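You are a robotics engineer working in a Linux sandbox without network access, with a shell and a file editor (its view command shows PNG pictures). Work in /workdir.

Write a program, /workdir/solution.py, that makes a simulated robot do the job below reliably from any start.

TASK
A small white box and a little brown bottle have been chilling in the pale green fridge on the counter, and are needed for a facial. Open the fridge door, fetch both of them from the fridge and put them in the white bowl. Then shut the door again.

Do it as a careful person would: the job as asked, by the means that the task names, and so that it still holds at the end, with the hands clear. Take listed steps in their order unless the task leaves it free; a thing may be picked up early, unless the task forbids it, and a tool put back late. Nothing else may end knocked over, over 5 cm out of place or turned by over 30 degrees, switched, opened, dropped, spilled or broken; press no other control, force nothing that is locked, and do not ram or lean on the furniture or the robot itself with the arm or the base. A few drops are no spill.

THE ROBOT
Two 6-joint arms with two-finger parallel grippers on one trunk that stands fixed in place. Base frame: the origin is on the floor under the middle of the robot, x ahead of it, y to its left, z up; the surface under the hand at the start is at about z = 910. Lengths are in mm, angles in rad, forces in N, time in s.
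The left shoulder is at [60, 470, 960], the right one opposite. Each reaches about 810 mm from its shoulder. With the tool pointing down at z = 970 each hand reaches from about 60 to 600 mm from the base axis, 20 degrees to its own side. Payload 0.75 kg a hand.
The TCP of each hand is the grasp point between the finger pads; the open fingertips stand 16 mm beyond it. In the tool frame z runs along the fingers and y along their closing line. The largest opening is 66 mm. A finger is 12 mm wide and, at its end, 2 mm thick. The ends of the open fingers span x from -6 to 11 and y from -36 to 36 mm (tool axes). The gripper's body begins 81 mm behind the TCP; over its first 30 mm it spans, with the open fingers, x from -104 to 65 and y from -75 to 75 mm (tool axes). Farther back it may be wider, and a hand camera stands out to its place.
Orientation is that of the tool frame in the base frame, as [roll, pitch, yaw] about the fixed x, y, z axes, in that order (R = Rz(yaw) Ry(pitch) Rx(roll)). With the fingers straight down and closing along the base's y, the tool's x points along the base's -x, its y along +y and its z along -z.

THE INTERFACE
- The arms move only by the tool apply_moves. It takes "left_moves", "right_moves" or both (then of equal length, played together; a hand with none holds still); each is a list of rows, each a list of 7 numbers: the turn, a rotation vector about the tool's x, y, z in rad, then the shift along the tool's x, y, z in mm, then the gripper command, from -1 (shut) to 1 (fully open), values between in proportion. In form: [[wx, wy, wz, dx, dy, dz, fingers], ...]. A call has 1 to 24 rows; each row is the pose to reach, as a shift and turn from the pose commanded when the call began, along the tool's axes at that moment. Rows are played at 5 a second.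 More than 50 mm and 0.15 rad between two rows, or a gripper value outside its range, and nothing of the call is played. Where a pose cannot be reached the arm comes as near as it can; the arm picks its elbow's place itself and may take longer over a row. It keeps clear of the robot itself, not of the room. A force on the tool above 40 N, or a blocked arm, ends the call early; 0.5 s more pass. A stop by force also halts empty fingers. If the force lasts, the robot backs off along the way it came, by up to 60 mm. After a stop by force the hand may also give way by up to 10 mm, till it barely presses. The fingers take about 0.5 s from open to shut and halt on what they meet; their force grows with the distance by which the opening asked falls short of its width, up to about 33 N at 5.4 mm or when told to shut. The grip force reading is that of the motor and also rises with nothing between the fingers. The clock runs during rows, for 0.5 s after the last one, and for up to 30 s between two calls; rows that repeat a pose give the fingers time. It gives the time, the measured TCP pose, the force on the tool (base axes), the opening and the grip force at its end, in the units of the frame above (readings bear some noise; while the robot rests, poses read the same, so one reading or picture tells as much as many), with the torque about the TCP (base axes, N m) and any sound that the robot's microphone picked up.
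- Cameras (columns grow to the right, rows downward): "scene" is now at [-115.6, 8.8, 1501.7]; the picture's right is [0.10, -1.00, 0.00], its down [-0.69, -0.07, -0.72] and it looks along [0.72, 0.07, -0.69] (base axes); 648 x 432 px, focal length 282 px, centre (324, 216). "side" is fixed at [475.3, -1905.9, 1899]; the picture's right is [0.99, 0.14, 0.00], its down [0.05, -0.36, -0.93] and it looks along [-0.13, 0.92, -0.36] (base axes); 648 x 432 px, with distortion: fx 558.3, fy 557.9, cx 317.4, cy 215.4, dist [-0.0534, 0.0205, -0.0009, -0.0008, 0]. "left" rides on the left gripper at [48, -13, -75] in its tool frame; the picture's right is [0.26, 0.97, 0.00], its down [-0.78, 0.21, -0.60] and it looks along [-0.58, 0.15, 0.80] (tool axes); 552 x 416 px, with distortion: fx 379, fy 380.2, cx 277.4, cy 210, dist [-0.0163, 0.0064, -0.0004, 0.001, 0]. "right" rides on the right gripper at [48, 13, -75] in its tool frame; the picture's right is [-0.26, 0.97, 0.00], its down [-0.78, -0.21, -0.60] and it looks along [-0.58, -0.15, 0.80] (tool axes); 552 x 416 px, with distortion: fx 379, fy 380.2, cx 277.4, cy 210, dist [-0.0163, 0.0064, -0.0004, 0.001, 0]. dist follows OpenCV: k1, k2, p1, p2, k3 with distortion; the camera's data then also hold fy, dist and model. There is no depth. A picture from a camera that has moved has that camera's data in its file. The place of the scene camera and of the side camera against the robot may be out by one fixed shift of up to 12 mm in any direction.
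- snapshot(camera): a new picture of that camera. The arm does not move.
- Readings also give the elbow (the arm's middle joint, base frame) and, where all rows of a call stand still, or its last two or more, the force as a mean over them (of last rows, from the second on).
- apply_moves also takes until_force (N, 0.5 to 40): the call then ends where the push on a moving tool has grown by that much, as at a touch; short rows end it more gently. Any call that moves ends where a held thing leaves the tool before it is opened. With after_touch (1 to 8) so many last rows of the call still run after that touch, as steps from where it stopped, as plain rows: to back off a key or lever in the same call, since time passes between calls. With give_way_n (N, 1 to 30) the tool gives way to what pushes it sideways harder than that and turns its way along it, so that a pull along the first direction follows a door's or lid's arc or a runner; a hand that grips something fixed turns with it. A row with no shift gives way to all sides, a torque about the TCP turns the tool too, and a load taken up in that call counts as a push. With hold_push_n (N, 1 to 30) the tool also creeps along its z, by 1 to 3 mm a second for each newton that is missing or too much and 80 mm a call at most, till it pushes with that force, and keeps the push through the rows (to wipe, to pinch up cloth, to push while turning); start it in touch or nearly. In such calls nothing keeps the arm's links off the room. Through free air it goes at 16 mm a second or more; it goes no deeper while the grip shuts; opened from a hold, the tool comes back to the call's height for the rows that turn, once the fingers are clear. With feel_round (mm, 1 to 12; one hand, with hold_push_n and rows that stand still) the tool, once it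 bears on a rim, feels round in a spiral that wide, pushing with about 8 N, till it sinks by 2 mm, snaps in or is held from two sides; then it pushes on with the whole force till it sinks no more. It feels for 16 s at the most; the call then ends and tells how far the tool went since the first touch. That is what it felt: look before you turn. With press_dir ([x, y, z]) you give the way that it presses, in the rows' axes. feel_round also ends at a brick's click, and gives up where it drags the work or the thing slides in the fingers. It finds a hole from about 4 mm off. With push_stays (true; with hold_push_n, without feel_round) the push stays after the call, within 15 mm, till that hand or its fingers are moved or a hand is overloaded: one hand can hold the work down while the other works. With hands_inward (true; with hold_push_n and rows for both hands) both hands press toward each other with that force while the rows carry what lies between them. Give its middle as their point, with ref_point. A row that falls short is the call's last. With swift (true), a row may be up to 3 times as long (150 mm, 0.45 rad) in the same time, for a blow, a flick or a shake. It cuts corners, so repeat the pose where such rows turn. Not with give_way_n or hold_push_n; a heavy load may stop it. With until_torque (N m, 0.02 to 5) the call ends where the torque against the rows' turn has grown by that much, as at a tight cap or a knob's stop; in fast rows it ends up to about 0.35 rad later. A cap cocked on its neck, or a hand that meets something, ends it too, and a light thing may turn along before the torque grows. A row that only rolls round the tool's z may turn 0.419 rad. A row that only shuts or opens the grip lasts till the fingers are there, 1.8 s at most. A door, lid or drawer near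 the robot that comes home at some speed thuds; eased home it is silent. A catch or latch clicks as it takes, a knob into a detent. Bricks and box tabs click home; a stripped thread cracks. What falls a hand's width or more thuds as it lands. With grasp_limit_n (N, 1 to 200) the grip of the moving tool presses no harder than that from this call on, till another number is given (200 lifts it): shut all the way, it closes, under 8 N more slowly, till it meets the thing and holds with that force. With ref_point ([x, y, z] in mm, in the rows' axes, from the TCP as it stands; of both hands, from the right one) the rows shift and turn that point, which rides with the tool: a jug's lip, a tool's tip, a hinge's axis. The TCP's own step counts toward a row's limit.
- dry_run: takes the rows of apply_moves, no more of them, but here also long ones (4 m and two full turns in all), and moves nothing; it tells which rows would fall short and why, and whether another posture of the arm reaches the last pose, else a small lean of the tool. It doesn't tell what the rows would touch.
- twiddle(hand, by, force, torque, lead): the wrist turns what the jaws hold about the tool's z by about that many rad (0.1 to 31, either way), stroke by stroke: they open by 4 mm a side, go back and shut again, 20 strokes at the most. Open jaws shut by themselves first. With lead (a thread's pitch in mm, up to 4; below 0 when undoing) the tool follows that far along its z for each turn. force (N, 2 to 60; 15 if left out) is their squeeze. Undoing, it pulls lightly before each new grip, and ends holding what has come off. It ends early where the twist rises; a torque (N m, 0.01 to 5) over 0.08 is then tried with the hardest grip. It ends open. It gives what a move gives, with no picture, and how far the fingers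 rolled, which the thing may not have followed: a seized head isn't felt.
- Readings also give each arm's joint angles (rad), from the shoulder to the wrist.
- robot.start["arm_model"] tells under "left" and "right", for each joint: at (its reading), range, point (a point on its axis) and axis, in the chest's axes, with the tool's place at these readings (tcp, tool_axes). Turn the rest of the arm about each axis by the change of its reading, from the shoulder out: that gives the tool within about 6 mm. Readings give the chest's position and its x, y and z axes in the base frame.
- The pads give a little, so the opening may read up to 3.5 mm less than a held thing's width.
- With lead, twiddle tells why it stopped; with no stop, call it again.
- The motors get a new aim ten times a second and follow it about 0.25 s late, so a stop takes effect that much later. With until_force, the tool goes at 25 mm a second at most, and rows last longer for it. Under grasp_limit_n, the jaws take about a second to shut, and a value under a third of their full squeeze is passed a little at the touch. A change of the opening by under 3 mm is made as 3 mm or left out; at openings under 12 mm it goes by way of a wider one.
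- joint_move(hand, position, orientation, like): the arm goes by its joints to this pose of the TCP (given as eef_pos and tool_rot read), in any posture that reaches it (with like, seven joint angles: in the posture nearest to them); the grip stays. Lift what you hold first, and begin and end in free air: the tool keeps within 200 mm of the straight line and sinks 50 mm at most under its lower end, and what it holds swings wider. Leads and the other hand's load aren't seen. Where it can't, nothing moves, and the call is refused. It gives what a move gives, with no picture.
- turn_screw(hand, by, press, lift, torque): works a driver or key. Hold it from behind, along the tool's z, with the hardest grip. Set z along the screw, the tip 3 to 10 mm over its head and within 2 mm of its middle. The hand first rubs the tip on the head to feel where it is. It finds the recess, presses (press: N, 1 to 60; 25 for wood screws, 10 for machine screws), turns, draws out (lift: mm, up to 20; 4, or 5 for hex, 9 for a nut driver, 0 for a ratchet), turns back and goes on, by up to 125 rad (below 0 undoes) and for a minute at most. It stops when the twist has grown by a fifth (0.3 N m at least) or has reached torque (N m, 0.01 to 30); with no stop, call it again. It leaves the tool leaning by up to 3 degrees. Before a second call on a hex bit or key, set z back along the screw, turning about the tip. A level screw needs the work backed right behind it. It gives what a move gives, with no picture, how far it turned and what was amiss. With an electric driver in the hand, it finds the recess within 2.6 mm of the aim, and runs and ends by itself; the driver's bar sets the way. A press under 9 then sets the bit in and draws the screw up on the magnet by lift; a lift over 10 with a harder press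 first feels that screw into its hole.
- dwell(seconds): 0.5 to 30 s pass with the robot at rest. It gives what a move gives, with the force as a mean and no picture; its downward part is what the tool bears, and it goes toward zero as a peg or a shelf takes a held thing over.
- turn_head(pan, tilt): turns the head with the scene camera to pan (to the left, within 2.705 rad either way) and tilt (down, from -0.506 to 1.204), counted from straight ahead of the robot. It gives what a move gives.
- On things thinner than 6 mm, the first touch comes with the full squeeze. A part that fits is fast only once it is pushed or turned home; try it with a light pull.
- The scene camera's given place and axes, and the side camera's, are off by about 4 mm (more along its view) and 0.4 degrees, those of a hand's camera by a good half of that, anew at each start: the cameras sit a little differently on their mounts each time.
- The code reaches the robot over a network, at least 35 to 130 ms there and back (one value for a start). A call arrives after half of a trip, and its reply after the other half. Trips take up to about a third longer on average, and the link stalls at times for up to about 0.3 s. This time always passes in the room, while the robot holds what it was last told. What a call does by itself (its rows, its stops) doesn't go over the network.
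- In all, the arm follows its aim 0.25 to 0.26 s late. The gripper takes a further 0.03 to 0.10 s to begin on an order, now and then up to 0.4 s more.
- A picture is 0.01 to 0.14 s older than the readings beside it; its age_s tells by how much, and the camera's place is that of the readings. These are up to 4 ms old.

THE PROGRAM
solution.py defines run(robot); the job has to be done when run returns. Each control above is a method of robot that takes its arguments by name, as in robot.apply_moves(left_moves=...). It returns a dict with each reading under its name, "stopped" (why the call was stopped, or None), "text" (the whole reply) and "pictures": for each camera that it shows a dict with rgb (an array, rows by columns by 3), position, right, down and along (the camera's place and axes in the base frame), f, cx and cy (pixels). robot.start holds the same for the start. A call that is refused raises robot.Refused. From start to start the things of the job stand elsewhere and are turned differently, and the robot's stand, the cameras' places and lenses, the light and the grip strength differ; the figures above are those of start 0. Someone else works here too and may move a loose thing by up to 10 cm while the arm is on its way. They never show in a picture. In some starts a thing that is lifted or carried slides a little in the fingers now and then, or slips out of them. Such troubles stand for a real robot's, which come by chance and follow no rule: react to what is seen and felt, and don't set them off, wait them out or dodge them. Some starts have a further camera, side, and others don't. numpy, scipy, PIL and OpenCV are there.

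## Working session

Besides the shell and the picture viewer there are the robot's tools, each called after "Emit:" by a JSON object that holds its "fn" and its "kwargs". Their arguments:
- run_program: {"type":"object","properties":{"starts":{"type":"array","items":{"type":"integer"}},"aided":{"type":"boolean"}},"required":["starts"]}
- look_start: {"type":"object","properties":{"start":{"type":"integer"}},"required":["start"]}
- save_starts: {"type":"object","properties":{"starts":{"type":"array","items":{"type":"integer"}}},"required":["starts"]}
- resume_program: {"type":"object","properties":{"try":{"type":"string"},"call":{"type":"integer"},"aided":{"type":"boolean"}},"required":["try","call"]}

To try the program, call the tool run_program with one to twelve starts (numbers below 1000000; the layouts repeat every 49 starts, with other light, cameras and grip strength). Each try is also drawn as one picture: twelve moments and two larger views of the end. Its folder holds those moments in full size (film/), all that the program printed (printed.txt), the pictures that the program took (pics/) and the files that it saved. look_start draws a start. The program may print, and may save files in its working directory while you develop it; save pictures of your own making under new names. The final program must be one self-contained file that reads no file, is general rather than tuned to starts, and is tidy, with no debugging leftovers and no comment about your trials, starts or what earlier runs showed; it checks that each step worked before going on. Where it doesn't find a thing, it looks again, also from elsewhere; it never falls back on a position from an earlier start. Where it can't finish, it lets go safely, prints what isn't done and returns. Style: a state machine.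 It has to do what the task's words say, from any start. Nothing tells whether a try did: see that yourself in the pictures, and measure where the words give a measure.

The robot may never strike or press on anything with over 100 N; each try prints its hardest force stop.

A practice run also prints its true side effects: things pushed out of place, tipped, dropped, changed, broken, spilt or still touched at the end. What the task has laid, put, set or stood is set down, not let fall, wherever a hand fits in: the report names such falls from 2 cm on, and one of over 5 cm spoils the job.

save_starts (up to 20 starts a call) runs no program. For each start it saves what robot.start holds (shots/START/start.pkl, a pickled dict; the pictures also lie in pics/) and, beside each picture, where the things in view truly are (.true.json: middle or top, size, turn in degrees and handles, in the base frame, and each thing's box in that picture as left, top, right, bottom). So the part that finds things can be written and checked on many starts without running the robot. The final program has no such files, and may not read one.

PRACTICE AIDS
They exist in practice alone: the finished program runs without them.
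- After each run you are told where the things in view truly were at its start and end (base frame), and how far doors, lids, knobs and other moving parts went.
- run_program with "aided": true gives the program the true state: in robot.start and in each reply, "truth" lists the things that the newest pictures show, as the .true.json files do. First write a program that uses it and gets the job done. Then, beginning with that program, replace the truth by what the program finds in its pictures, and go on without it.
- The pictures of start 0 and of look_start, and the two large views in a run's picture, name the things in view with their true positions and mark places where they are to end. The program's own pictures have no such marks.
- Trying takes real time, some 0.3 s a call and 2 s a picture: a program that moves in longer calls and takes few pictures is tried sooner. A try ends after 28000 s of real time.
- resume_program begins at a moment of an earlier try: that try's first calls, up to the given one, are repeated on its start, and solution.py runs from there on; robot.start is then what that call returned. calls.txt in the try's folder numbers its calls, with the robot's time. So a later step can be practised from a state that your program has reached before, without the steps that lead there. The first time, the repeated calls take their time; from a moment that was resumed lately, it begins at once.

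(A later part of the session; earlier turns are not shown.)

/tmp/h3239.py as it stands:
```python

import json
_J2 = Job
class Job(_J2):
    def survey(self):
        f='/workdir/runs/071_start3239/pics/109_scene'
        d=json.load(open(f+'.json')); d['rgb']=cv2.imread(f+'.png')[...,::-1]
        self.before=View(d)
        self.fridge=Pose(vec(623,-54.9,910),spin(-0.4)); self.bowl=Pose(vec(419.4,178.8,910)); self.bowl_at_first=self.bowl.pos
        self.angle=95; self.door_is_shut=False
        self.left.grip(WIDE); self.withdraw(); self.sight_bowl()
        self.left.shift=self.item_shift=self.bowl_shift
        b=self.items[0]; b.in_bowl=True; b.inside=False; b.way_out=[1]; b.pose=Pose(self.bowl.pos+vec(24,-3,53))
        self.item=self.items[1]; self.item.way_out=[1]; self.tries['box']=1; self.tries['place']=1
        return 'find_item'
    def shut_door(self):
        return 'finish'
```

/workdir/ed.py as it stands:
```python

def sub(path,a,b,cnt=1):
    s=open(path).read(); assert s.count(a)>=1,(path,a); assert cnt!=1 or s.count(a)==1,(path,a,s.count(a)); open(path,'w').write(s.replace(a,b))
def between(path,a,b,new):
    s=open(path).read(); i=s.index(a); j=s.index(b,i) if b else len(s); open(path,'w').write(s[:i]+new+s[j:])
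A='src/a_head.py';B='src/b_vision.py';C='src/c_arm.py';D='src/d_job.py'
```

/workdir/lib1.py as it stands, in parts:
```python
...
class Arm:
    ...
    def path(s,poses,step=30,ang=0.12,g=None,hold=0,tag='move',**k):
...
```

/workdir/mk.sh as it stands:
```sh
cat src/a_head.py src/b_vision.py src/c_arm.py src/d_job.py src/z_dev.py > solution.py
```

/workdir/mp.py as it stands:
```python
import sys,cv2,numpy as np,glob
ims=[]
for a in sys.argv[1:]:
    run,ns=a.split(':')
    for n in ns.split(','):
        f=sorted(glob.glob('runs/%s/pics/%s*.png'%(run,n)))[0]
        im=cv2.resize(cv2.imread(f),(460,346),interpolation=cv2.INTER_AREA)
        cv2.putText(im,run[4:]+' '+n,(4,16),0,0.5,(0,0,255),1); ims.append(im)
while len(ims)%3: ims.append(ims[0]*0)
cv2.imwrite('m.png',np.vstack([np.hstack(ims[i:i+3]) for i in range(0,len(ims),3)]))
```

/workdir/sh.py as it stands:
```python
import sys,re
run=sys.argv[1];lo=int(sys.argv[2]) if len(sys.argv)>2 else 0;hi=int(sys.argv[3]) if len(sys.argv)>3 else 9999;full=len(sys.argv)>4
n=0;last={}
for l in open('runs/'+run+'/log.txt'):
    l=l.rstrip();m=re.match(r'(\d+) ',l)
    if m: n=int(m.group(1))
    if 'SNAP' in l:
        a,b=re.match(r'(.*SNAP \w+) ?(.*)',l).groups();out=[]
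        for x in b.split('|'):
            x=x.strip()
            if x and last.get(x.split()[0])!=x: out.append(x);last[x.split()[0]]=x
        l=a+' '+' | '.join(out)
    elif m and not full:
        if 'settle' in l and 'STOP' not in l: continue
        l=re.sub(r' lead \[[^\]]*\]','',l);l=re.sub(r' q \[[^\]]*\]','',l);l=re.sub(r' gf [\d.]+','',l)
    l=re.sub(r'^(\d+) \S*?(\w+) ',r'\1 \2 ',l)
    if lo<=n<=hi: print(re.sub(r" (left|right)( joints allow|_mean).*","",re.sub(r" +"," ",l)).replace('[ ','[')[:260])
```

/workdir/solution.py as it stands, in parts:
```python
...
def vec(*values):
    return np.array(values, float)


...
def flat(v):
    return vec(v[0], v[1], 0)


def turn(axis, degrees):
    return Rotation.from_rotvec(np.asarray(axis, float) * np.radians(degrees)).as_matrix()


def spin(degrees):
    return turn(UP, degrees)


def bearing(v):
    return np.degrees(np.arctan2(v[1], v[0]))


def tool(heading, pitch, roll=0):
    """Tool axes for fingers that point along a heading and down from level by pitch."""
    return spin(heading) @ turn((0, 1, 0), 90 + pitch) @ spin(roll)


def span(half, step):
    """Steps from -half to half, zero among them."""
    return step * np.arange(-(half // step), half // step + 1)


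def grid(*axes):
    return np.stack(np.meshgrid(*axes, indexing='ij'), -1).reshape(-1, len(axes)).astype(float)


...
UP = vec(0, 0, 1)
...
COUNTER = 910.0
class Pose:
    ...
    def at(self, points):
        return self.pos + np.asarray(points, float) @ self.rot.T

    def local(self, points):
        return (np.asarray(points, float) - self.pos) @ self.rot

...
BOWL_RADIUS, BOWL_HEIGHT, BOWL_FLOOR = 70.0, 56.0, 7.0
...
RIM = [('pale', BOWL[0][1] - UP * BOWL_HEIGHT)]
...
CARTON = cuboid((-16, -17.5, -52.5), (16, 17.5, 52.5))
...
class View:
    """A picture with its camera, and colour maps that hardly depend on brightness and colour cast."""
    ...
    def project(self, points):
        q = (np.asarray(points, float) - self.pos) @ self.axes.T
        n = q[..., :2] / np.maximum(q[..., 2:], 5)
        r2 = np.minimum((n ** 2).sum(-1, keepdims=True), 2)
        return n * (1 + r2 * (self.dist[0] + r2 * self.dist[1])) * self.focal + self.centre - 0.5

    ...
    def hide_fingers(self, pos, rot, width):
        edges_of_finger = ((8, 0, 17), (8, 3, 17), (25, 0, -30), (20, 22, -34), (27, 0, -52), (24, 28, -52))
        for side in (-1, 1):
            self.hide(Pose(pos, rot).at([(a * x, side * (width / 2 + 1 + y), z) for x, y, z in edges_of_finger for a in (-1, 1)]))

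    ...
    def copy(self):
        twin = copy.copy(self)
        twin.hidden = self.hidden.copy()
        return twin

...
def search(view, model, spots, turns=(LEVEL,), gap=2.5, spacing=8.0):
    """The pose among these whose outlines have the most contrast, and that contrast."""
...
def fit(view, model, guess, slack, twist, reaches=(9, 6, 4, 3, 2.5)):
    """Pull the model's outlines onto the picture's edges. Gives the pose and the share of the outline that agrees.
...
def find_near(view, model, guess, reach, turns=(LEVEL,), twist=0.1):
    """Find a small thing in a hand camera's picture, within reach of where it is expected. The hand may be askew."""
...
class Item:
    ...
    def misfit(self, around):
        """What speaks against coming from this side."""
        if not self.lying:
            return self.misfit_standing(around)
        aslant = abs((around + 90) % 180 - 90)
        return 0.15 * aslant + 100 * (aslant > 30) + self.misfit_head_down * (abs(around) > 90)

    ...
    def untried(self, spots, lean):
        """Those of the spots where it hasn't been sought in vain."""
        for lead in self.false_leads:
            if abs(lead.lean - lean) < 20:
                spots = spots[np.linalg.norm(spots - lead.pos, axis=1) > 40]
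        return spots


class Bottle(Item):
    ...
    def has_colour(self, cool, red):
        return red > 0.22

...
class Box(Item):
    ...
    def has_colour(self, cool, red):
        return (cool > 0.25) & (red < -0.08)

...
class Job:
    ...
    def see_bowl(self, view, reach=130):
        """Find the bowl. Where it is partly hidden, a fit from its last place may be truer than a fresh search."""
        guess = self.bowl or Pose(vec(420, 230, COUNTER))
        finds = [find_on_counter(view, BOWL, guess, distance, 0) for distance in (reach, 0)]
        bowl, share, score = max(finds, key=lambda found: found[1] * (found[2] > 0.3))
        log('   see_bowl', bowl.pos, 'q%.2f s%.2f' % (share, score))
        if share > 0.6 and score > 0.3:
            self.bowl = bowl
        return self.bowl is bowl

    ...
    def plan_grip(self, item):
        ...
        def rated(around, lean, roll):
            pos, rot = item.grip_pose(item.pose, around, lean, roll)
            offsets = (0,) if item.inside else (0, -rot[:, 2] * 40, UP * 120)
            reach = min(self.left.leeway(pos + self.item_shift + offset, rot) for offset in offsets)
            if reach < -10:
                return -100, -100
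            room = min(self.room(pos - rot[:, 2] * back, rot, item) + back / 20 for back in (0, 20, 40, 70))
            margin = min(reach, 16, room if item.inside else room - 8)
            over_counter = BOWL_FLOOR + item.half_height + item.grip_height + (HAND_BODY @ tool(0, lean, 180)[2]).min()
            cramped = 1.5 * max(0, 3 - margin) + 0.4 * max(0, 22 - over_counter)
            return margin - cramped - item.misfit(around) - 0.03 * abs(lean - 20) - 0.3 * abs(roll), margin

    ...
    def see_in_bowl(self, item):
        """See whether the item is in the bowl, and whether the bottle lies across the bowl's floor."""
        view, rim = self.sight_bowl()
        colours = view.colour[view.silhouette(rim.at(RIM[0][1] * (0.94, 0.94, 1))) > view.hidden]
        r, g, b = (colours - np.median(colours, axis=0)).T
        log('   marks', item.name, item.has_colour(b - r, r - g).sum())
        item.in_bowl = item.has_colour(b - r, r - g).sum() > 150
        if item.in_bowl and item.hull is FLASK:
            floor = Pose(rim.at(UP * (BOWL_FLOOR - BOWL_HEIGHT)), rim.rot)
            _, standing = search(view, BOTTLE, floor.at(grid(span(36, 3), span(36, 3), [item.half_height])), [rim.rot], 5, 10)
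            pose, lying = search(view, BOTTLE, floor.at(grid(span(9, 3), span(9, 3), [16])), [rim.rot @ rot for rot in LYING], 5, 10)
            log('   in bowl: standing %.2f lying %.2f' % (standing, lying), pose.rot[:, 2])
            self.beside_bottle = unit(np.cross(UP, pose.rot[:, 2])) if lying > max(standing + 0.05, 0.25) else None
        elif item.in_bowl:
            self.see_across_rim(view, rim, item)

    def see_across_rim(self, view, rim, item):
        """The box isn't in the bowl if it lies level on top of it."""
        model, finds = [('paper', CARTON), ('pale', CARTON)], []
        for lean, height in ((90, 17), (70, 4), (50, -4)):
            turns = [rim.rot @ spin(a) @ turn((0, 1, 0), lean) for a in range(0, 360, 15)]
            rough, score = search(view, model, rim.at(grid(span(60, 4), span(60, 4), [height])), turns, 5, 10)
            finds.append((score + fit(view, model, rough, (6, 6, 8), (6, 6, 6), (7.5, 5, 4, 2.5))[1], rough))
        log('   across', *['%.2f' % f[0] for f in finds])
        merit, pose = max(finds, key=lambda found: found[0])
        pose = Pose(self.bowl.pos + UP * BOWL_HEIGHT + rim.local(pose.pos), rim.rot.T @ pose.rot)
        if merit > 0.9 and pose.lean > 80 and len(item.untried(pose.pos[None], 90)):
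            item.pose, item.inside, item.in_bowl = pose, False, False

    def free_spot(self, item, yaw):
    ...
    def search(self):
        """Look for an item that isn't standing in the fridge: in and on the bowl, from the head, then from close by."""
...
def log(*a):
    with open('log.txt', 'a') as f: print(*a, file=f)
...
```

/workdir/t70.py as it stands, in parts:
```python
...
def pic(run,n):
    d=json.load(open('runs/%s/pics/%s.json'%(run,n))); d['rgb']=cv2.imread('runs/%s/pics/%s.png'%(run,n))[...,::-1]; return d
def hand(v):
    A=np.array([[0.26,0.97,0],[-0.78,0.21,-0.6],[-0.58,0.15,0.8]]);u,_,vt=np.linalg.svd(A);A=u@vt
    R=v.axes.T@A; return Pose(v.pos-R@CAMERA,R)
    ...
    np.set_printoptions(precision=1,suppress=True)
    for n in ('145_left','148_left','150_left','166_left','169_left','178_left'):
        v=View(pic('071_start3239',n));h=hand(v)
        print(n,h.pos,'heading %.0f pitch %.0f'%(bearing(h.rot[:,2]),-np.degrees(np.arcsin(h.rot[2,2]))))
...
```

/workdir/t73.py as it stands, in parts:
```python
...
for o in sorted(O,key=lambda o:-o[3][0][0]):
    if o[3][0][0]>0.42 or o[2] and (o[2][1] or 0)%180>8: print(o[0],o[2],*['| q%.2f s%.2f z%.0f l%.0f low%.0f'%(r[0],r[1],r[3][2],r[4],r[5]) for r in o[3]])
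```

```bash
cd /workdir; python3 sh.py 072_start3239 8 60 | grep -v "withdraw\|travel" | cut -c1-190; echo ======; python3 sh.py 073_start3239 0 40 | grep -v "withdraw\|travel"| cut -c1-190; ls runs/073_start3239/pics | grep png | tr '\n' ' '
```

```text
9 overview SNAP scene 
 see_bowl [418.8 178.7 910. ] q0.86 s0.57
 see_cabinet [622.9 -55. 910. ] -0.4 q0.91 s0.54
 see_in_fridge box [522.6 -99.3 1010.5] s0.05
== search
10 sight_bowl l t143 at [379. 210. 1086.5] err [2.1 4.1 15.3] F [-1.5 -2.5 6.4] w 65.9
11 overview SNAP scene 
 see_bowl [418.6 177.2 910. ] q0.81 s0.45
12 look SNAP left 
 spot_bowl [2.1 16.1 1. ] [-2.7 1.3 0. ] q0.87
 marks box 0
15 overview SNAP scene 
 see_anywhere box False 90 929 [384. 104. 926.5] [0.9 0.5 0. ] s0.57 q0.79
 see_anywhere box False 0 808 [356. 92. 962.5] [0. 0. 1.] s0.44 q0.67
 see_anywhere box True 90 1356 [542.6 -98.4 974.5] [-0.7 0.7 0. ] s0.16 q0.46
 see_anywhere box True 0 1153 [526.6 -102.3 1010.5] [0. 0. 1.] s0.06 q0.20
 see_anywhere box False 35 41 [474.3 -131.9 962.2] [0.5 0.3 0.8] s0.01 q0.00
 see_anywhere box False 35 8 [324.6 147.2 962.2] [0.5 0.3 0.8] s0.00 q0.06
 see_anywhere box False 35 104 [359.9 97.3 962.2] [0.4 0.4 0.8] s0.57 q1.00
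 see_anywhere box False 62 175 [339.4 89.5 948.8] [0.8 0.4 0.5] s0.45 q0.79
 see_anywhere box False 35 105 [385.6 99.2 962.2] [-0.3 0.5 0.8] s0.05 q0.12
 see_anywhere box False 62 90 [382.6 79.2 948.8] [-0.4 0.8 0.5] s0.06 q0.21
16 look_at l t148 at [283. 195.9 1178.9] err [0.6 4.4 14.5] F [-2.7 -0.4 7.2] w 65.9
17 look SNAP left 
 votes 1.81 [359.9 97.3 962.2] [0.4 0.4 0.8] False | 1.39 [384. 104. 926.5] [0.9 0.5 0. ] False | 0.79 [339.4 89.5 948.8] [0.8 0.4 0.5] False | 0.91 [356. 92. 962.5] [0. 0. 1.] False |
== pick
 plan box merit 5.2 10.0 70.0 0.0 room 15 stretch 522
19 pick l t155 at [394.3 153.1 1140.6] err [0.8 15.7 65.8] F [-18.2 13.4 -14.8] w 65.9 left hand out of reach, approached as far as the arm can: row 14 (row 14: joint 5 at its end (1 is at t
22 look SNAP left 
 item [-12.1 17.8 -5.4] [0.5 10.5 2.5] q0.83
23 pick l t159 at [371.1 131.7 1018.5] err [-0.4 -1.1 -4.6] F [18.9 -14.5 6.7] w 65.9
26 look SNAP left 
 item [-1.5 19.6 -10. ] [5.9 1.2 6.3] q0.66
27 pick l t162 at [373.2 129.4 1000.2] err [0.9 0.1 8.1] F [12.2 -8.5 5.2] w 65.9
29 look SNAP left 
 item [2.1 12.2 -7.2] [-1.1 -1.1 9.4] q0.65
30 pick l t164 at [369.8 122.1 980.7] err [0.8 1.5 10.6] F [3.4 -1.8 7. ] w 65.9
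32 grip l t169 at [367.8 120.4 969.3] err [-1.2 -0.2 -0.8] F [3. 0. 5.6] w 32.1
== lift
33 carry l t170 at [366.7 122.3 986.3] err [-3. 1.3 -13.8] F [-7.8 6.8 -7.4] w 32.1
34 carry l t172 at [370.2 121.7 1087.3] err [-2.2 -1. -2.8] F [-19.1 16.3 -13.8] w 32.1
== place
37 joint_move l t177 at [280.2 297.2 1198.2] err [-37.4 52. 0.9] F [3. -8.6 8.2] w 32.1
38 carry l t178 at [279.4 299.8 1104.2] err [-0.6 -0.2 0.2] F [3.1 -9.6 6. ] w 32.1
39 carry l t180 at [311.7 221.5 1100.9] err [-2.4 1.1 -3.1] F [-8.3 7.9 -10.2] w 32.1
40 overview SNAP scene box [306, 220, 1091] -23.0 2
 see_bowl [418.8 178.1 910. ] q0.86 s0.48
41 look SNAP left 
 held [0.2 1.7 -10.5] [-4.4 3.1 -3.5] q0.53
 rest (np.float64(5.9), np.float64(67.0), array([-11.9, 7. , 75.7]), 1)
42 carry l t182 at [395.3 204.1 1097.9] err [-5.9 0.9 -3.8] F [-10.7 8.9 -8.1] w 32.1
43 overview SNAP scene box [390, 203, 1088] -22.0 1
 see_bowl [419. 179. 910.] q0.86 s0.59
44 look SNAP left box [391, 203, 1088] -22.0 1
 held [6.8 -1.1 -9.8] [-4.6 2. 3.1] q0.38
 rest (np.float64(4.8), np.float64(68.5), array([-19.6, 3. , 75. ]), 6)
45 carry l t185 at [399.3 199.6 1011.1] err [0.8 0.7 3.1] F [2. -0.6 5.4] w 32.1
47 carry l t188 at [400.5 196.2 982.9] err [-0.9 -2. -0.1] F [2.1 -2.1 6.8] w 32.1
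48 grip l t189 at [400.6 197.4 982.3] err [-0.8 -0.8 -0.7] F [0. 1.3 3.9] w 48.1
49 place l t190 at [390.7 202.4 1023.2] err [1.7 1.1 -17.4] F [-0.1 1.9 -8.7] w 48.1
50 sight_bowl l t192 at [378.4 203.4 1062.8] err [1. -2.7 -8.2] F [7.9 -10.7 1.5] w 65.9
51 overview SNAP scene bottle [437, 181, 960] 89.0 | box [395, 195, 966] -24.0
 see_bowl [418.2 177.6 910. ] q0.96 s0.50
52 look SNAP left 
 spot_bowl [2.2 15.8 1.1] [-2.6 1. -0. ] q1.00
 marks box 179
 across 0.68 0.86 0.69
== find_item
53 grip l t194 at [378.1 203.5 1062.7] err [0.7 -2.6 -8.3] F [7.8 -9.1 0.6] w 65.9
56 overview SNAP scene 
 see_bowl [418.6 179. 910. ] q0.95 s0.66
 see_cabinet [623.1 -54.8 910. ] -0.3 q0.89 s0.54
== clear_way
 lack -25.9
== shut_door
== finish
======
== survey
1 grip l t198 at [278.2 297.7 1195.1] err [-0.3 0.7 5. ] F [2.6 -0.5 -6.7] w 65.6
3 sight_bowl l t201 at [374.3 193.3 1086.7] err [-1.4 3.6 16.7] F [-2.1 -1. 5.7] w 65.6
4 overview SNAP scene door [316, -179, 1070] 94.8 | bottle [438, 181, 960] 89.0 | bowl [414, 184, 938] 96.0 | box [377, 206, 984] -30.0 91 | fridge [620, -50, 1065] -90.0
 see_bowl [419.6 177.7 910. ] q0.81 s0.54
5 look SNAP left 
 spot_bowl [-0.2 16.1 0.6] [-2.7 1. -0. ] q0.86
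== find_item
6 grip l t202 at [374.4 193.4 1086.3] err [-1.3 3.7 16.3] F [-2.5 -0.8 4.4] w 65.6
9 overview SNAP scene 
 see_bowl [419.5 178.2 910. ] q0.79 s0.62
 see_cabinet [623. -55.1 910. ] -0.6 q0.94 s0.55
 see_in_fridge box [494.5 -104.8 1010.5] s0.06
== search
10 sight_bowl l t207 at [377.4 207.9 1086.2] err [1.8 2.6 15.6] F [-1.7 -2.5 6. ] w 65.6
11 overview SNAP scene 
 see_bowl [419.2 177.9 910. ] q0.74 s0.51
12 look SNAP left 
 spot_bowl [0.6 15.5 0.6] [-2.7 0.9 0. ] q0.89
 marks box 1058
 across 1.38 1.31 1.03
== pick
 plan box merit 12.1 0.0 70.0 0.0 room 22 stretch 247
15 joint_move l t214 at [339. 240.5 1164.1] err [59. -59.5 -35.9] F [-1.4 -1.5 6.5] w 65.6
16 pick l t216 at [257.1 247.5 1004.6] err [0.7 -0.4 3.9] F [-3.8 -1.5 7.4] w 65.6
18 look SNAP left 
 item [-28.4 2.1 2.9] [-3.6 3.7 -10. ] q0.47
!! pick: the box isn't where it seemed to be
== find_item
19 grip l t218 at [257.3 248.3 1001. ] err [0.9 0.4 0.3] F [0. -1.5 5.6] w 65.6
21 joint_move l t223 at [280.2 295.9 1195.7] err [23.8 48. 55.7] F [0. -1.7 -9.4] w 65.6
22 overview SNAP scene 
 see_bowl [419.7 178.2 910. ] q0.81 s0.62
 see_cabinet [623. -55. 910.] -0.5 q0.93 s0.55
 see_in_fridge box [526.5 -105.2 1010.5] s0.06
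== search
23 sight_bowl l t225 at [375.2 203.8 1074.2] err [-1.5 -0.8 3.6] F [-1.7 -1.8 6.9] w 65.6
24 overview SNAP scene 
 see_bowl [419.4 177.5 910. ] q0.81 s0.54
25 look SNAP left 
 spot_bowl [0.4 16.5 0.7] [-2.7 0.8 -0. ] q0.88
 marks box 1187
 across 1.05 0.98 1.30
== find_item
26 grip l t227 at [375.5 204. 1073.3] err [-1.2 -0.6 2.7] F [-1.7 -1.2 5.5] w 65.6
29 overview SNAP scene 
 see_bowl [419.5 178.2 910. ] q0.79 s0.62
 see_cabinet [623. -55. 910.] -0.5 q0.94 s0.55
== clear_way
 lack -24.6
== shut_door
== finish
191_scene.png 192_left.png 196_scene.png 198_scene.png 199_left.png 205_left.png 210_scene.png 212_scene.png 213_left.png 217_scene.png 
```

```bash
cd /workdir && cat > t75.py <<'EOF'
import numpy as np,pickle,cv2
from solution import *
from t70 import pic,hand
ims=[]
for run,n in (('073_start3239','199_left'),('073_start3239','213_left'),('071_start3239','178_left')):
    p=pic(run,n);v=View(p);h=hand(v);v.hide_fingers(h.pos,h.rot,66)
    rim,q=find_near(v,RIM,Pose(vec(419,194,966)),45)
    im=p['rgb'][...,::-1].copy()
    for model in ([('paper',CARTON),('pale',CARTON)],):
      for (lean,z),c in zip(((90,17),(70,4),(50,-4)),((0,0,255),(0,200,0),(255,0,0))):
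        a,s=search(v,model,rim.at(grid(span(60,4),span(60,4),[z])),[rim.rot@spin(h)@turn((0,1,0),lean) for h in range(0,360,15)],5,10)
        a,q=fit(v,model,a,(6,6,8),(6,6,6),(7.5,5,4,2.5))
        print(n,lean,'q%.2f s%.2f'%(q,s),rim.local(a.pos),'l%.0f low%.0f'%(Pose(a.pos,rim.rot.T@a.rot).lean,rim.local(a.at(CARTON))[:,2].min()))
        cv2.polylines(im,[cv2.convexHull(v.project(a.at(CARTON)).astype(np.int32))],True,c,1)
    ims.append(im)
ims.append(pic('073_start3239','205_left')['rgb'][...,::-1])
import glob
for f in sorted(glob.glob('runs/072_start3239/pics/*_left.png'))[-2:]: ims.append(cv2.imread(f))
cv2.imwrite('m.png',cv2.resize(np.vstack([np.hstack(ims[:3]),np.hstack(ims[3:])]),None,fx=0.85,fy=0.85))
EOF
python3 t75.py
```

```text
199_left 90 q0.84 s0.54 [-30.   17.3   6. ] l92 low-12
199_left 70 q0.84 s0.47 [-29.1  17.    5.5] l90 low-11
199_left 50 q0.57 s0.43 [ 5.9  9.8 -9.3] l51 low-55
213_left 90 q0.55 s0.50 [-40.1  16.4  22.4] l89 low3
213_left 70 q0.49 s0.49 [-35.8  23.7  13.3] l78 low-17
213_left 50 q0.87 s0.43 [-38.7  20.6   6.6] l91 low-11
178_left 90 q0.66 s0.37 [-28.9  16.    7.6] l92 low-10
178_left 70 q0.58 s0.35 [-14.4  10.8  11.2] l64 low-28
178_left 50 q0.40 s0.34 [46.3 -5.7 -6.7] l49 low-54
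```

View /workdir/m.png

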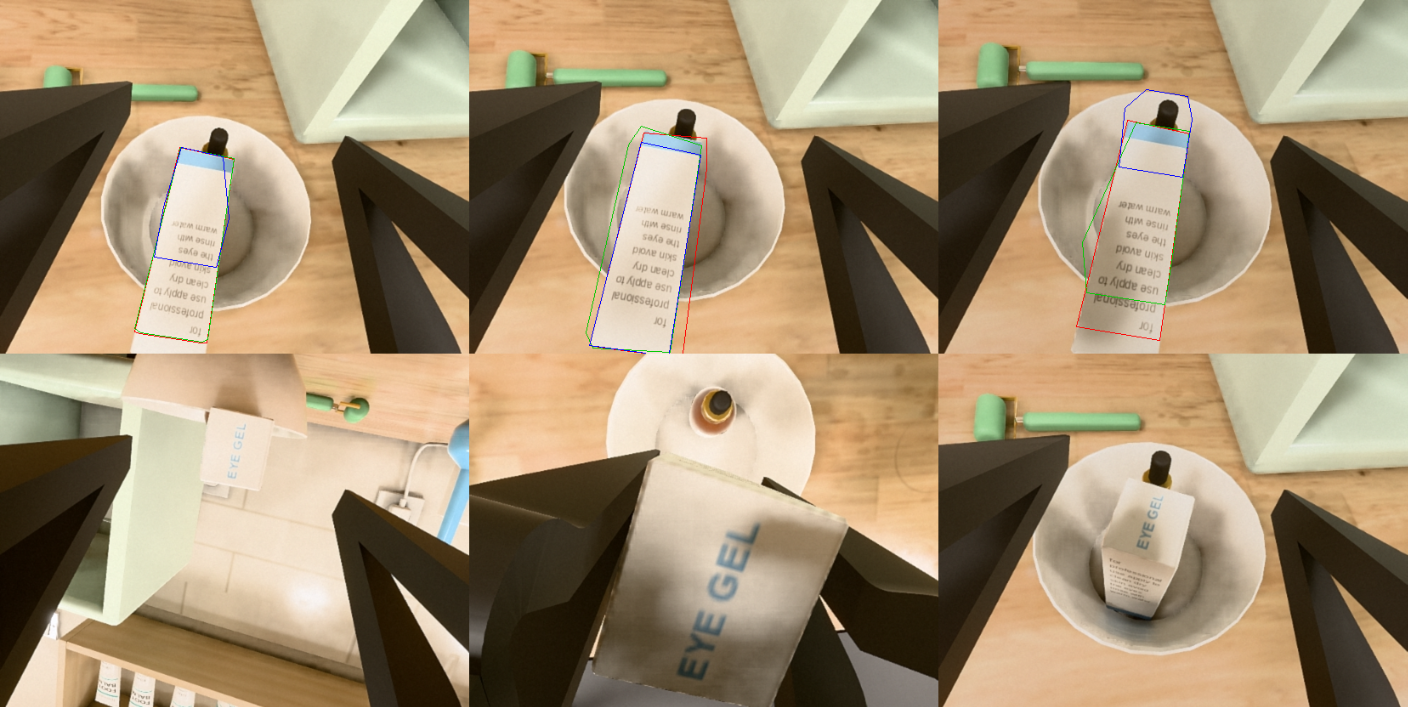

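```bash
cd /workdir && for n in box bottle; do echo $n; cat runs/0[3-7]*/log.txt | grep "marks $n" | awk '{print $3}' | sort -n | awk '$1<900' | uniq -c | awk '{printf "%s×%s ",$2,$1}'; echo; done; grep -H "marks box [1-9][0-9]\?$\|marks box [12][0-9][0-9]$" runs/0[3-7]*/log.txt | cut -c1-80
```

```text
box
0×33 176×1 179×1 217×1 268×1 351×1 411×1 725×1 777×1 783×1 793×1 816×1 869×1 894×1 
bottle
0×103 574×1 
runs/035_start13/log.txt:   marks box 268
runs/043_start216/log.txt:   marks box 176
runs/044_start216/log.txt:   marks box 217
runs/072_start3239/log.txt:   marks box 179
```

```bash
cd /workdir && cat > /tmp/e.py <<'EOF'
import sys; sys.path.insert(0,'/workdir')
from ed import *
sub(D,"item.has_colour(b - r, r - g).sum() > 150","item.has_colour(b - r, r - g).sum() > 40")
sub(D,'''            finds.append((score + fit(view, model, rough, (6, 6, 8), (6, 6, 6), (7.5, 5, 4, 2.5))[1], rough))
        log('   across', *['%.2f' % f[0] for f in finds])
        merit, pose = max(finds, key=lambda found: found[0])
        pose = Pose(self.bowl.pos + UP * BOWL_HEIGHT + rim.local(pose.pos), rim.rot.T @ pose.rot)
        if merit > 0.9 and pose.lean > 80 and len(item.untried(pose.pos[None], 90)):
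            item.pose, item.inside, item.in_bowl = pose, False, False
''','''            pose, share = fit(view, model, rough, (6, 6, 8), (6, 6, 6), (7.5, 5, 4, 2.5))
            finds.append((score + share, rim.local(pose.pos), pose.rot[:, 2] @ rim.rot))
        log('   across', *['%.2f %.2f |' % (f[0], f[2][2]) for f in finds])
        merit, middle, axis = max(finds, key=lambda found: found[0])
        spot = self.bowl.pos + flat(middle) + UP * (BOWL_HEIGHT + item.half_width)
        if merit > 0.95 and abs(axis[2]) < 0.17 and len(item.untried(spot[None], 90)):
            item.pose, item.inside, item.in_bowl = Pose(spot, tool(bearing(axis), 0)), False, False
''')
sub(D,'''            return margin - cramped - item.misfit(around)''','''            end_on = 0.5 * max(0, lean - 40) * (item.pose.pos[2] > COUNTER + BOWL_HEIGHT and item.lying and not item.inside)
            return margin - cramped - end_on - item.misfit(around)''')
EOF
python3 /tmp/e.py; sh mk.sh; cat /tmp/h3239.py >> solution.py
```

```text
(no output)
```

Emit:
{"fn": "resume_program", "kwargs": {"try": "071_start3239", "call": 158, "aided": true}}

```text
start 3239: the program ran to its end; ended at 253 s after 49 calls; force stops 0; side effects: none; picture: runs/074_start3239/film.png
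truly, at the start (base frame, mm): skincare fridge door middle [463.0, -49.0, 1070.0], turned to 0.0 degrees (shut 0.0, open 115.0); manicure soak bowl middle [414.0, 183.0, 938.0], turned 96.0 degrees; coconut oil bottle middle [430.0, 510.0, 979.0], turned -90.0 degrees; cooling globe middle [400.0, 410.0, 972.0], turned 90.0 degrees; almond oil bottle middle [430.0, 610.0, 979.0], turned -90.0 degrees; cooling globe middle [520.0, 410.0, 972.0], turned 90.0 degrees; teal wax pot middle [400.0, 730.0, 954.0], turned 90.0 degrees; jade roller stone middle [550.0, 295.0, 921.0], turned to 1.6 degrees (shut 0.0, open 360.0); massage oil warmer power switch middle [626.0, 555.0, 945.0], turned to -10.0 degrees (shut -10.0, open 10.0); skincare fridge middle [620.0, -50.0, 1065.0], turned -90.0 degrees; jade roller middle [550.0, 233.0, 918.0], turned -180.0 degrees; massage oil warmer middle [680.0, 550.0, 965.0], turned -90.0 degrees
truly, at the end (base frame, mm): skincare fridge door middle [316.0, -179.0, 1070.0], turned to 94.8 degrees (shut 0.0, open 115.0); lavender oil bottle middle [463.0, 178.0, 958.0], turned 90.0 degrees; manicure soak bowl middle [418.0, 186.0, 938.0], turned 88.0 degrees; eye gel box middle [425.0, 186.0, 966.0], turned -33.0 degrees; cooling globe middle [400.0, 410.0, 972.0], turned 90.0 degrees; coconut oil bottle middle [430.0, 510.0, 979.0], turned -90.0 degrees; cooling globe middle [520.0, 410.0, 972.0], turned 90.0 degrees; jade roller stone middle [550.0, 295.0, 921.0], turned to 1.6 degrees (shut 0.0, open 360.0); jade roller middle [550.0, 233.0, 918.0], turned -180.0 degrees
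truly, parts that move: skincare fridge door turns from 0 (shut) to 115 (open) degrees: 0 at the start, 0 to 94.8 on the way, 94.8 at the end; jade roller stone turns from 0 (shut) to 360 (open) degrees: 1.6 at the start, 1.6 to 1.6 on the way, 1.6 at the end; massage oil warmer power switch turns from -10 (shut) to 10 (open) degrees: -10 at the start, -10 to -10 on the way, -10 at the end
Not done: the door may not be shut
```

```bash
cd /workdir && python3 sh.py 074_start3239 12 49 | grep -v "withdraw\|travel" | cut -c1-170; python3 mp.py 074_start3239:$(ls runs/074_start3239/pics | grep left.png | tail -6 | cut -c1-3 | paste -sd,)
```

```text
12 look SNAP left 
 spot_bowl [-0. 15.8 0.6] [-2.7 0.9 0. ] q0.90
 marks box 1069
 across 1.37 -0.03 | 1.32 -0.01 | 1.05 0.63 |
== pick
 plan box merit 9.8 0.0 25.0 0.0 room 18 stretch 381
15 joint_move l t213 at [338.9 240. 1158.7] err [58.9 -60. -41.3] F [-8.5 7.5 -11.3] w 65.6
16 pick l t214 at [306.7 232. 1064.4] err [2.2 -1.7 -5.4] F [8.6 -10. 7. ] w 65.6
19 look SNAP left 
 item [-5.4 21.2 -13.8] [-3.9 0.8 0.4] q0.76
20 pick l t218 at [330. 230.1 1034. ] err [-5. 1.3 11. ] F [-0.9 -1.8 8.1] w 65.6
22 look SNAP left 
 item [-8.3 19.8 -4.6] [-3.6 -6.2 0.7] q0.62
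23 pick l t221 at [344.2 225.2 1003.1] err [-0.4 1.2 1.1] F [-0.1 -1.5 7.4] w 65.6
24 look SNAP left 
 item [-6.7 19.1 -4.8] [-2.8 -7. 0.9] q0.59
25 pick l t222 at [356. 222. 979.7] err [-0.4 1.3 0.8] F [0.8 -1.2 7.3] w 65.6
26 grip l t226 at [355.5 221. 979.5] err [-0.9 0.3 0.6] F [-3.3 1.2 3.5] w 31.3
== lift
27 carry l t227 at [354.3 223. 993.2] err [-0.9 2. -15.7] F [0.5 0.7 -9.4] w 31.1
28 carry l t229 at [354.4 222.9 1083.2] err [4.2 0.7 -15.7] F [1.4 0.6 -9.9] w 31.1
== place
30 joint_move l t234 at [280.3 297.4 1198.6] err [-33. 66.2 3.2] F [2.9 -8.7 9.3] w 31.1
31 carry l t235 at [280.6 298.4 1105. ] err [0.6 -1.6 1.4] F [2.8 -8.4 6.1] w 31.1
32 carry l t236 at [310. 224. 1100.1] err [-3. 3.7 -3.5] F [-6.1 9.2 -5.3] w 31.1
33 overview SNAP scene bottle [440, 180, 960] 80.0 | bowl [417, 186, 938] 87.0 | box [305, 219, 1070] -17.0 5
 see_bowl [423.5 180. 910. ] q0.85 s0.60
34 look SNAP left box [305, 218, 1070] -17.0 5
 held [-1.8 2. 7.3] [0.3 -24.1 0.4] q0.55
 rest (np.float64(5.3), np.float64(49.0), array([-20.5, 5.1, 92.8]), 3)
35 carry l t238 at [392.4 201.5 1114.4] err [-2.8 -1.3 -4. ] F [-9.3 9.1 -9. ] w 31.1
36 overview SNAP scene box [379, 201, 1089] -16.0 19
 see_bowl [422.4 181. 910. ] q0.81 s0.51
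37 look SNAP left box [380, 201, 1089] -16.0 19
 held [-1.9 -0.1 8.3] [3.5 -23.9 3.3] q0.47
 rest (np.float64(4.8), np.float64(49.0), array([-21.9, 1.4, 93.9]), 6)
38 carry l t242 at [398.4 199.1 1033.9] err [0.9 0.2 7.4] F [1.1 -2.1 9.3] w 31.3
40 carry l t244 at [399.8 197.7 1000.6] err [-0.7 -0.5 -0.9] F [2. -2.4 8.7] w 31.3
41 grip l t245 at [399.1 197.4 998.5] err [-1.4 -0.8 -3. ] F [0.8 -2.4 5.8] w 47.2
42 place l t246 at [376.9 205.3 1033.5] err [-1.2 1.7 -19.4] F [1.3 0.9 -9.7] w 47.2
43 sight_bowl l t248 at [380.5 205.9 1057.3] err [1.9 -1.4 -13.3] F [8.5 -11.5 1.9] w 65.9
44 overview SNAP scene bottle [463, 178, 958] 90.0 43 | bowl [418, 186, 938] 88.0 | box [425, 186, 966] -33.0 41
 see_bowl [449.5 203. 910. ] q0.55 s0.36
45 look SNAP left 
 spot_bowl [2. 14.7 2.1] [-2.5 1.1 -0. ] q0.86
 marks box 929
 across 0.82 0.04 | 1.27 0.68 | 1.25 0.77 |
== find_item
46 grip l t250 at [379.9 205.9 1058.2] err [1.3 -1.4 -12.4] F [6.1 -10.9 1.4] w 65.9
49 overview SNAP scene 
 see_bowl [423.3 181.1 910. ] q0.83 s0.64
 see_cabinet [622.6 -54.9 910. ] -0.5 q0.94 s0.55
== clear_way
 lack -27.2
== shut_door
== finish
```

View /workdir/m.png

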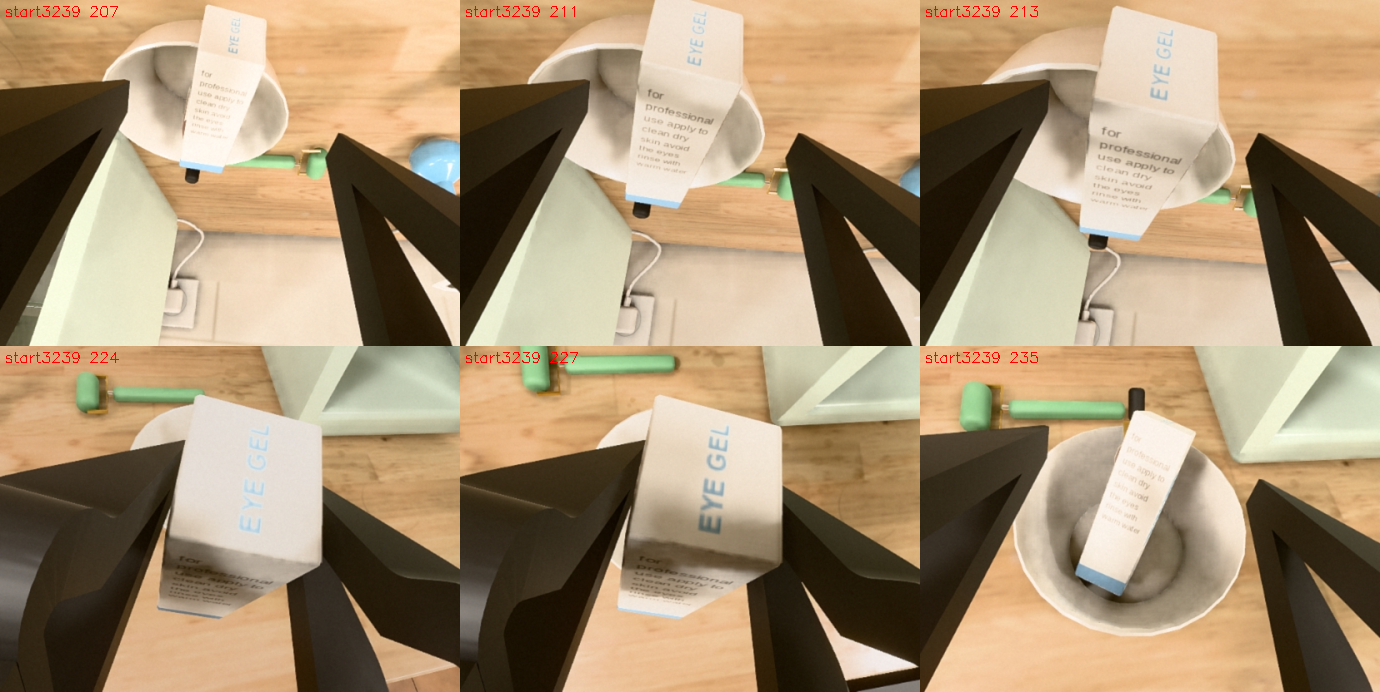

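```bash
cd /workdir && ls && wc -l src/* && diff -r src src_070 | head -300
```

```text
adv.sh
adv2.py
bowlpics.pkl
bowlrims.pkl
bowls.pkl
boxin.pkl
cam.py
cands.pkl
doorpics.pkl
doorres.npy
e1.py
e2.py
e3.py
e4.py
ed.py
endpic.py
final_037.py
final_053.py
final_056.py
final_060.py
final_070.py
held.pkl
inbowl.pkl
kin.py
lg.py
lib0.py
lib1.py
lyingpics.pkl
m.png
m2.png
mk.sh
mkfinal.py
mont.py
mp.py
pics
pk.py
rep.py
runs
sh.py
shots
solution.py
src
src_014
src_015
src_019
src_023
src_026
src_030
src_031
src_032
src_034
src_037
src_044
src_047
src_052
src_055
src_060
src_062
src_066
src_068
src_070
start0
summ.py
t1.py
t10.py
t11.py
t12.py
t13.py
t14.py
t15.py
t16.py
t17.py
t18.py
t19.py
t2.py
t20.py
t21.py
t22.py
t23.py
t24.py
t25.py
t26.py
t27.py
t28.py
t29.py
t3.py
t30.py
t31.py
t32.py
t33.py
t34.py
t35.py
t36.py
t37.py
t38.py
t39.py
t4.py
t40.py
t41.py
t42.py
t43.py
t44.py
t45.py
t46.py
t47.py
t48.py
t49.py
t5.py
t50.py
t51.py
t52.py
t53.py
t54.py
t55.py
t56.py
t57.py
t58.py
t59.py
t6.py
t60.py
t61.py
t62.py
t63.py
t64.py
t65.py
t66.py
t67.py
t68.py
t69.py
t7.py
t70.py
t71.py
t72.py
t73.py
t74.py
t75.py
t8.py
t9.py
tv.py
vis.py
x1.py
x10.py
x11.py
x2.py
x3.py
x4.py
x5.py
x6.py
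x7.py
x8.py
x9.py
   79 src/a_head.py
  276 src/b_vision.py
  176 src/c_arm.py
 1002 src/d_job.py
   44 src/z_dev.py
 1577 total
diff -r src/d_job.py src_070/d_job.py
36,39c36
<     """A thing to fetch. It is taken near its top, by fingers that lean toward its foot; lying, it may be taken by either end.
< 
<     `propped` lists how it can rest against a low edge: its lean, and how far its middle then is from the edge.
<     """
---
>     """A thing to fetch. It is taken near its top, by fingers that lean toward its foot; lying, it may be taken by either end."""
91c88
<     misfit_head_down, rolls, propped = 20, (0, -15, 15), ((50, 18),)
---
>     misfit_head_down, rolls = 20, (0, -15, 15)
124c121
<     misfit_head_down, rolls, propped = 0, (0,), ((35, 16), (62, 40))
---
>     misfit_head_down, rolls = 0, (0,)
241,251d237
<     def ways_propped(self, item):
<         """How the item may lean from the counter onto the fridge's sill or the bowl's rim: not inside, its lean, spots and turns."""
<         ways, sill = [], Pose(self.fridge.at((-144, 0, 0)), self.fridge.rot)
<         rim = [Pose(self.bowl.pos - spin(a)[:, 0] * BOWL_RADIUS, spin(a)) for a in range(0, 360, 45)]
<         for edge in [sill] + rim:
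<             for lean, away in item.propped:
<                 tilt = turn((0, 1, 0), lean)
<                 spots = edge.at(grid(span(12, 4) - away, span(120 if edge is sill else 36, 3), [-(item.hull @ tilt[2]).min()]))
<                 ways.append((False, lean, spots, [spin(a) @ edge.rot @ tilt for a in span(30, 10)]))
<         return ways
< 
253c239
<         """Ways in which the item may be standing, leaning or lying, on the counter or the fridge's floor: merit, pose, and whether inside.
---
>         """Ways in which the item may be standing or lying, on the counter or the fridge's floor: merit, pose, and whether inside.
267a254,256
>         if item.hull is FLASK:  # it may also be propped on the fridge's sill
>             sill = self.fridge.at(grid((-162, -158, -154), span(120, 3), [42]))
>             ways.append((False, 50, sill, [spin(a) @ self.fridge.rot @ turn((0, 1, 0), 50) for a in span(30, 10)]))
269c258
<         for inside, lean, spots, turns in ways + self.ways_propped(item):
---
>         for inside, lean, spots, turns in ways:
283c272
<         return sorted((lead for lead in leads if lead[0] > 0.55), key=lambda lead: -lead[0])[:6]
---
>         return sorted((lead for lead in leads if lead[0] > 0.55), key=lambda lead: -lead[0])
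497,498c486
<             end_on = 0.5 * max(0, lean - 40) * (item.pose.pos[2] > COUNTER + BOWL_HEIGHT and item.lying and not item.inside)
<             return margin - cramped - end_on - item.misfit(around) - 0.03 * abs(lean - 20) - 0.3 * abs(roll), margin
---
>             return margin - cramped - item.misfit(around) - 0.03 * abs(lean - 20) - 0.3 * abs(roll), margin
601c589
<         item.in_bowl = item.has_colour(b - r, r - g).sum() > 40
---
>         item.in_bowl = item.has_colour(b - r, r - g).sum() > 150
608,623d595
<         elif item.in_bowl:
<             self.see_across_rim(view, rim, item)
< 
<     def see_across_rim(self, view, rim, item):
<         """The box isn't in the bowl if it lies level on top of it."""
<         model, finds = [('paper', CARTON), ('pale', CARTON)], []
<         for lean, height in ((90, 17), (70, 4), (50, -4)):
<             turns = [rim.rot @ spin(a) @ turn((0, 1, 0), lean) for a in range(0, 360, 15)]
<             rough, score = search(view, model, rim.at(grid(span(60, 4), span(60, 4), [height])), turns, 5, 10)
<             pose, share = fit(view, model, rough, (6, 6, 8), (6, 6, 6), (7.5, 5, 4, 2.5))
<             finds.append((score + share, rim.local(pose.pos), pose.rot[:, 2] @ rim.rot))
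<         log('   across', *['%.2f %.2f |' % (f[0], f[2][2]) for f in finds])
<         merit, middle, axis = max(finds, key=lambda found: found[0])
<         spot = self.bowl.pos + flat(middle) + UP * (BOWL_HEIGHT + item.half_width)
<         if merit > 0.95 and abs(axis[2]) < 0.17 and len(item.untried(spot[None], 90)):
<             item.pose, item.inside, item.in_bowl = Pose(spot, tool(bearing(axis), 0)), False, False
773c745
<         """Look for an item that isn't standing in the fridge: in and on the bowl, from the head, then from close by."""
---
>         """Look for an item that isn't standing in the fridge: in the bowl, from the head, then from close by."""
780,781d751
<         if item.pose:
<             return 'pick'
794,796c764
<             for k, (merit, pose, inside) in enumerate(leads):
<                 seen, share = self.sight_item(view, pose.moved(self.bowl_shift), inside, 50)
<                 leads[k] = merit + share * (abs(seen.lean - pose.lean) < 20), pose, inside
---
>             leads = [(merit + self.sight_item(view, pose.moved(self.bowl_shift), inside, 50)[1], pose, inside) for merit, pose, inside in leads]
804a773
>         self.plan = around, lean - item.lying * (90 - item.pose.lean)
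848,852c817
<         depth = item.depth(lean)
<         if item.pose.lean > 10:
<             free_end = guess.rot[:, 2] * (1 if item.lying and abs(around) > 90 else -1)
<             lean = np.degrees(np.arctan2(free_end @ rot[:, 2], -free_end @ rot[:, 0]))
<         self.plan, self.held, self.lifted = (around, lean), Pose(-UP * depth, tool(0, lean, 180).T), False
---
>         self.held, self.lifted = Pose(-UP * item.depth(lean), tool(0, self.plan[1], 180).T), False
874c839
<         rot, ahead = self.over_bowl(max(self.plan[1], 7))
---
>         rot, ahead = self.over_bowl(self.plan[1])
```

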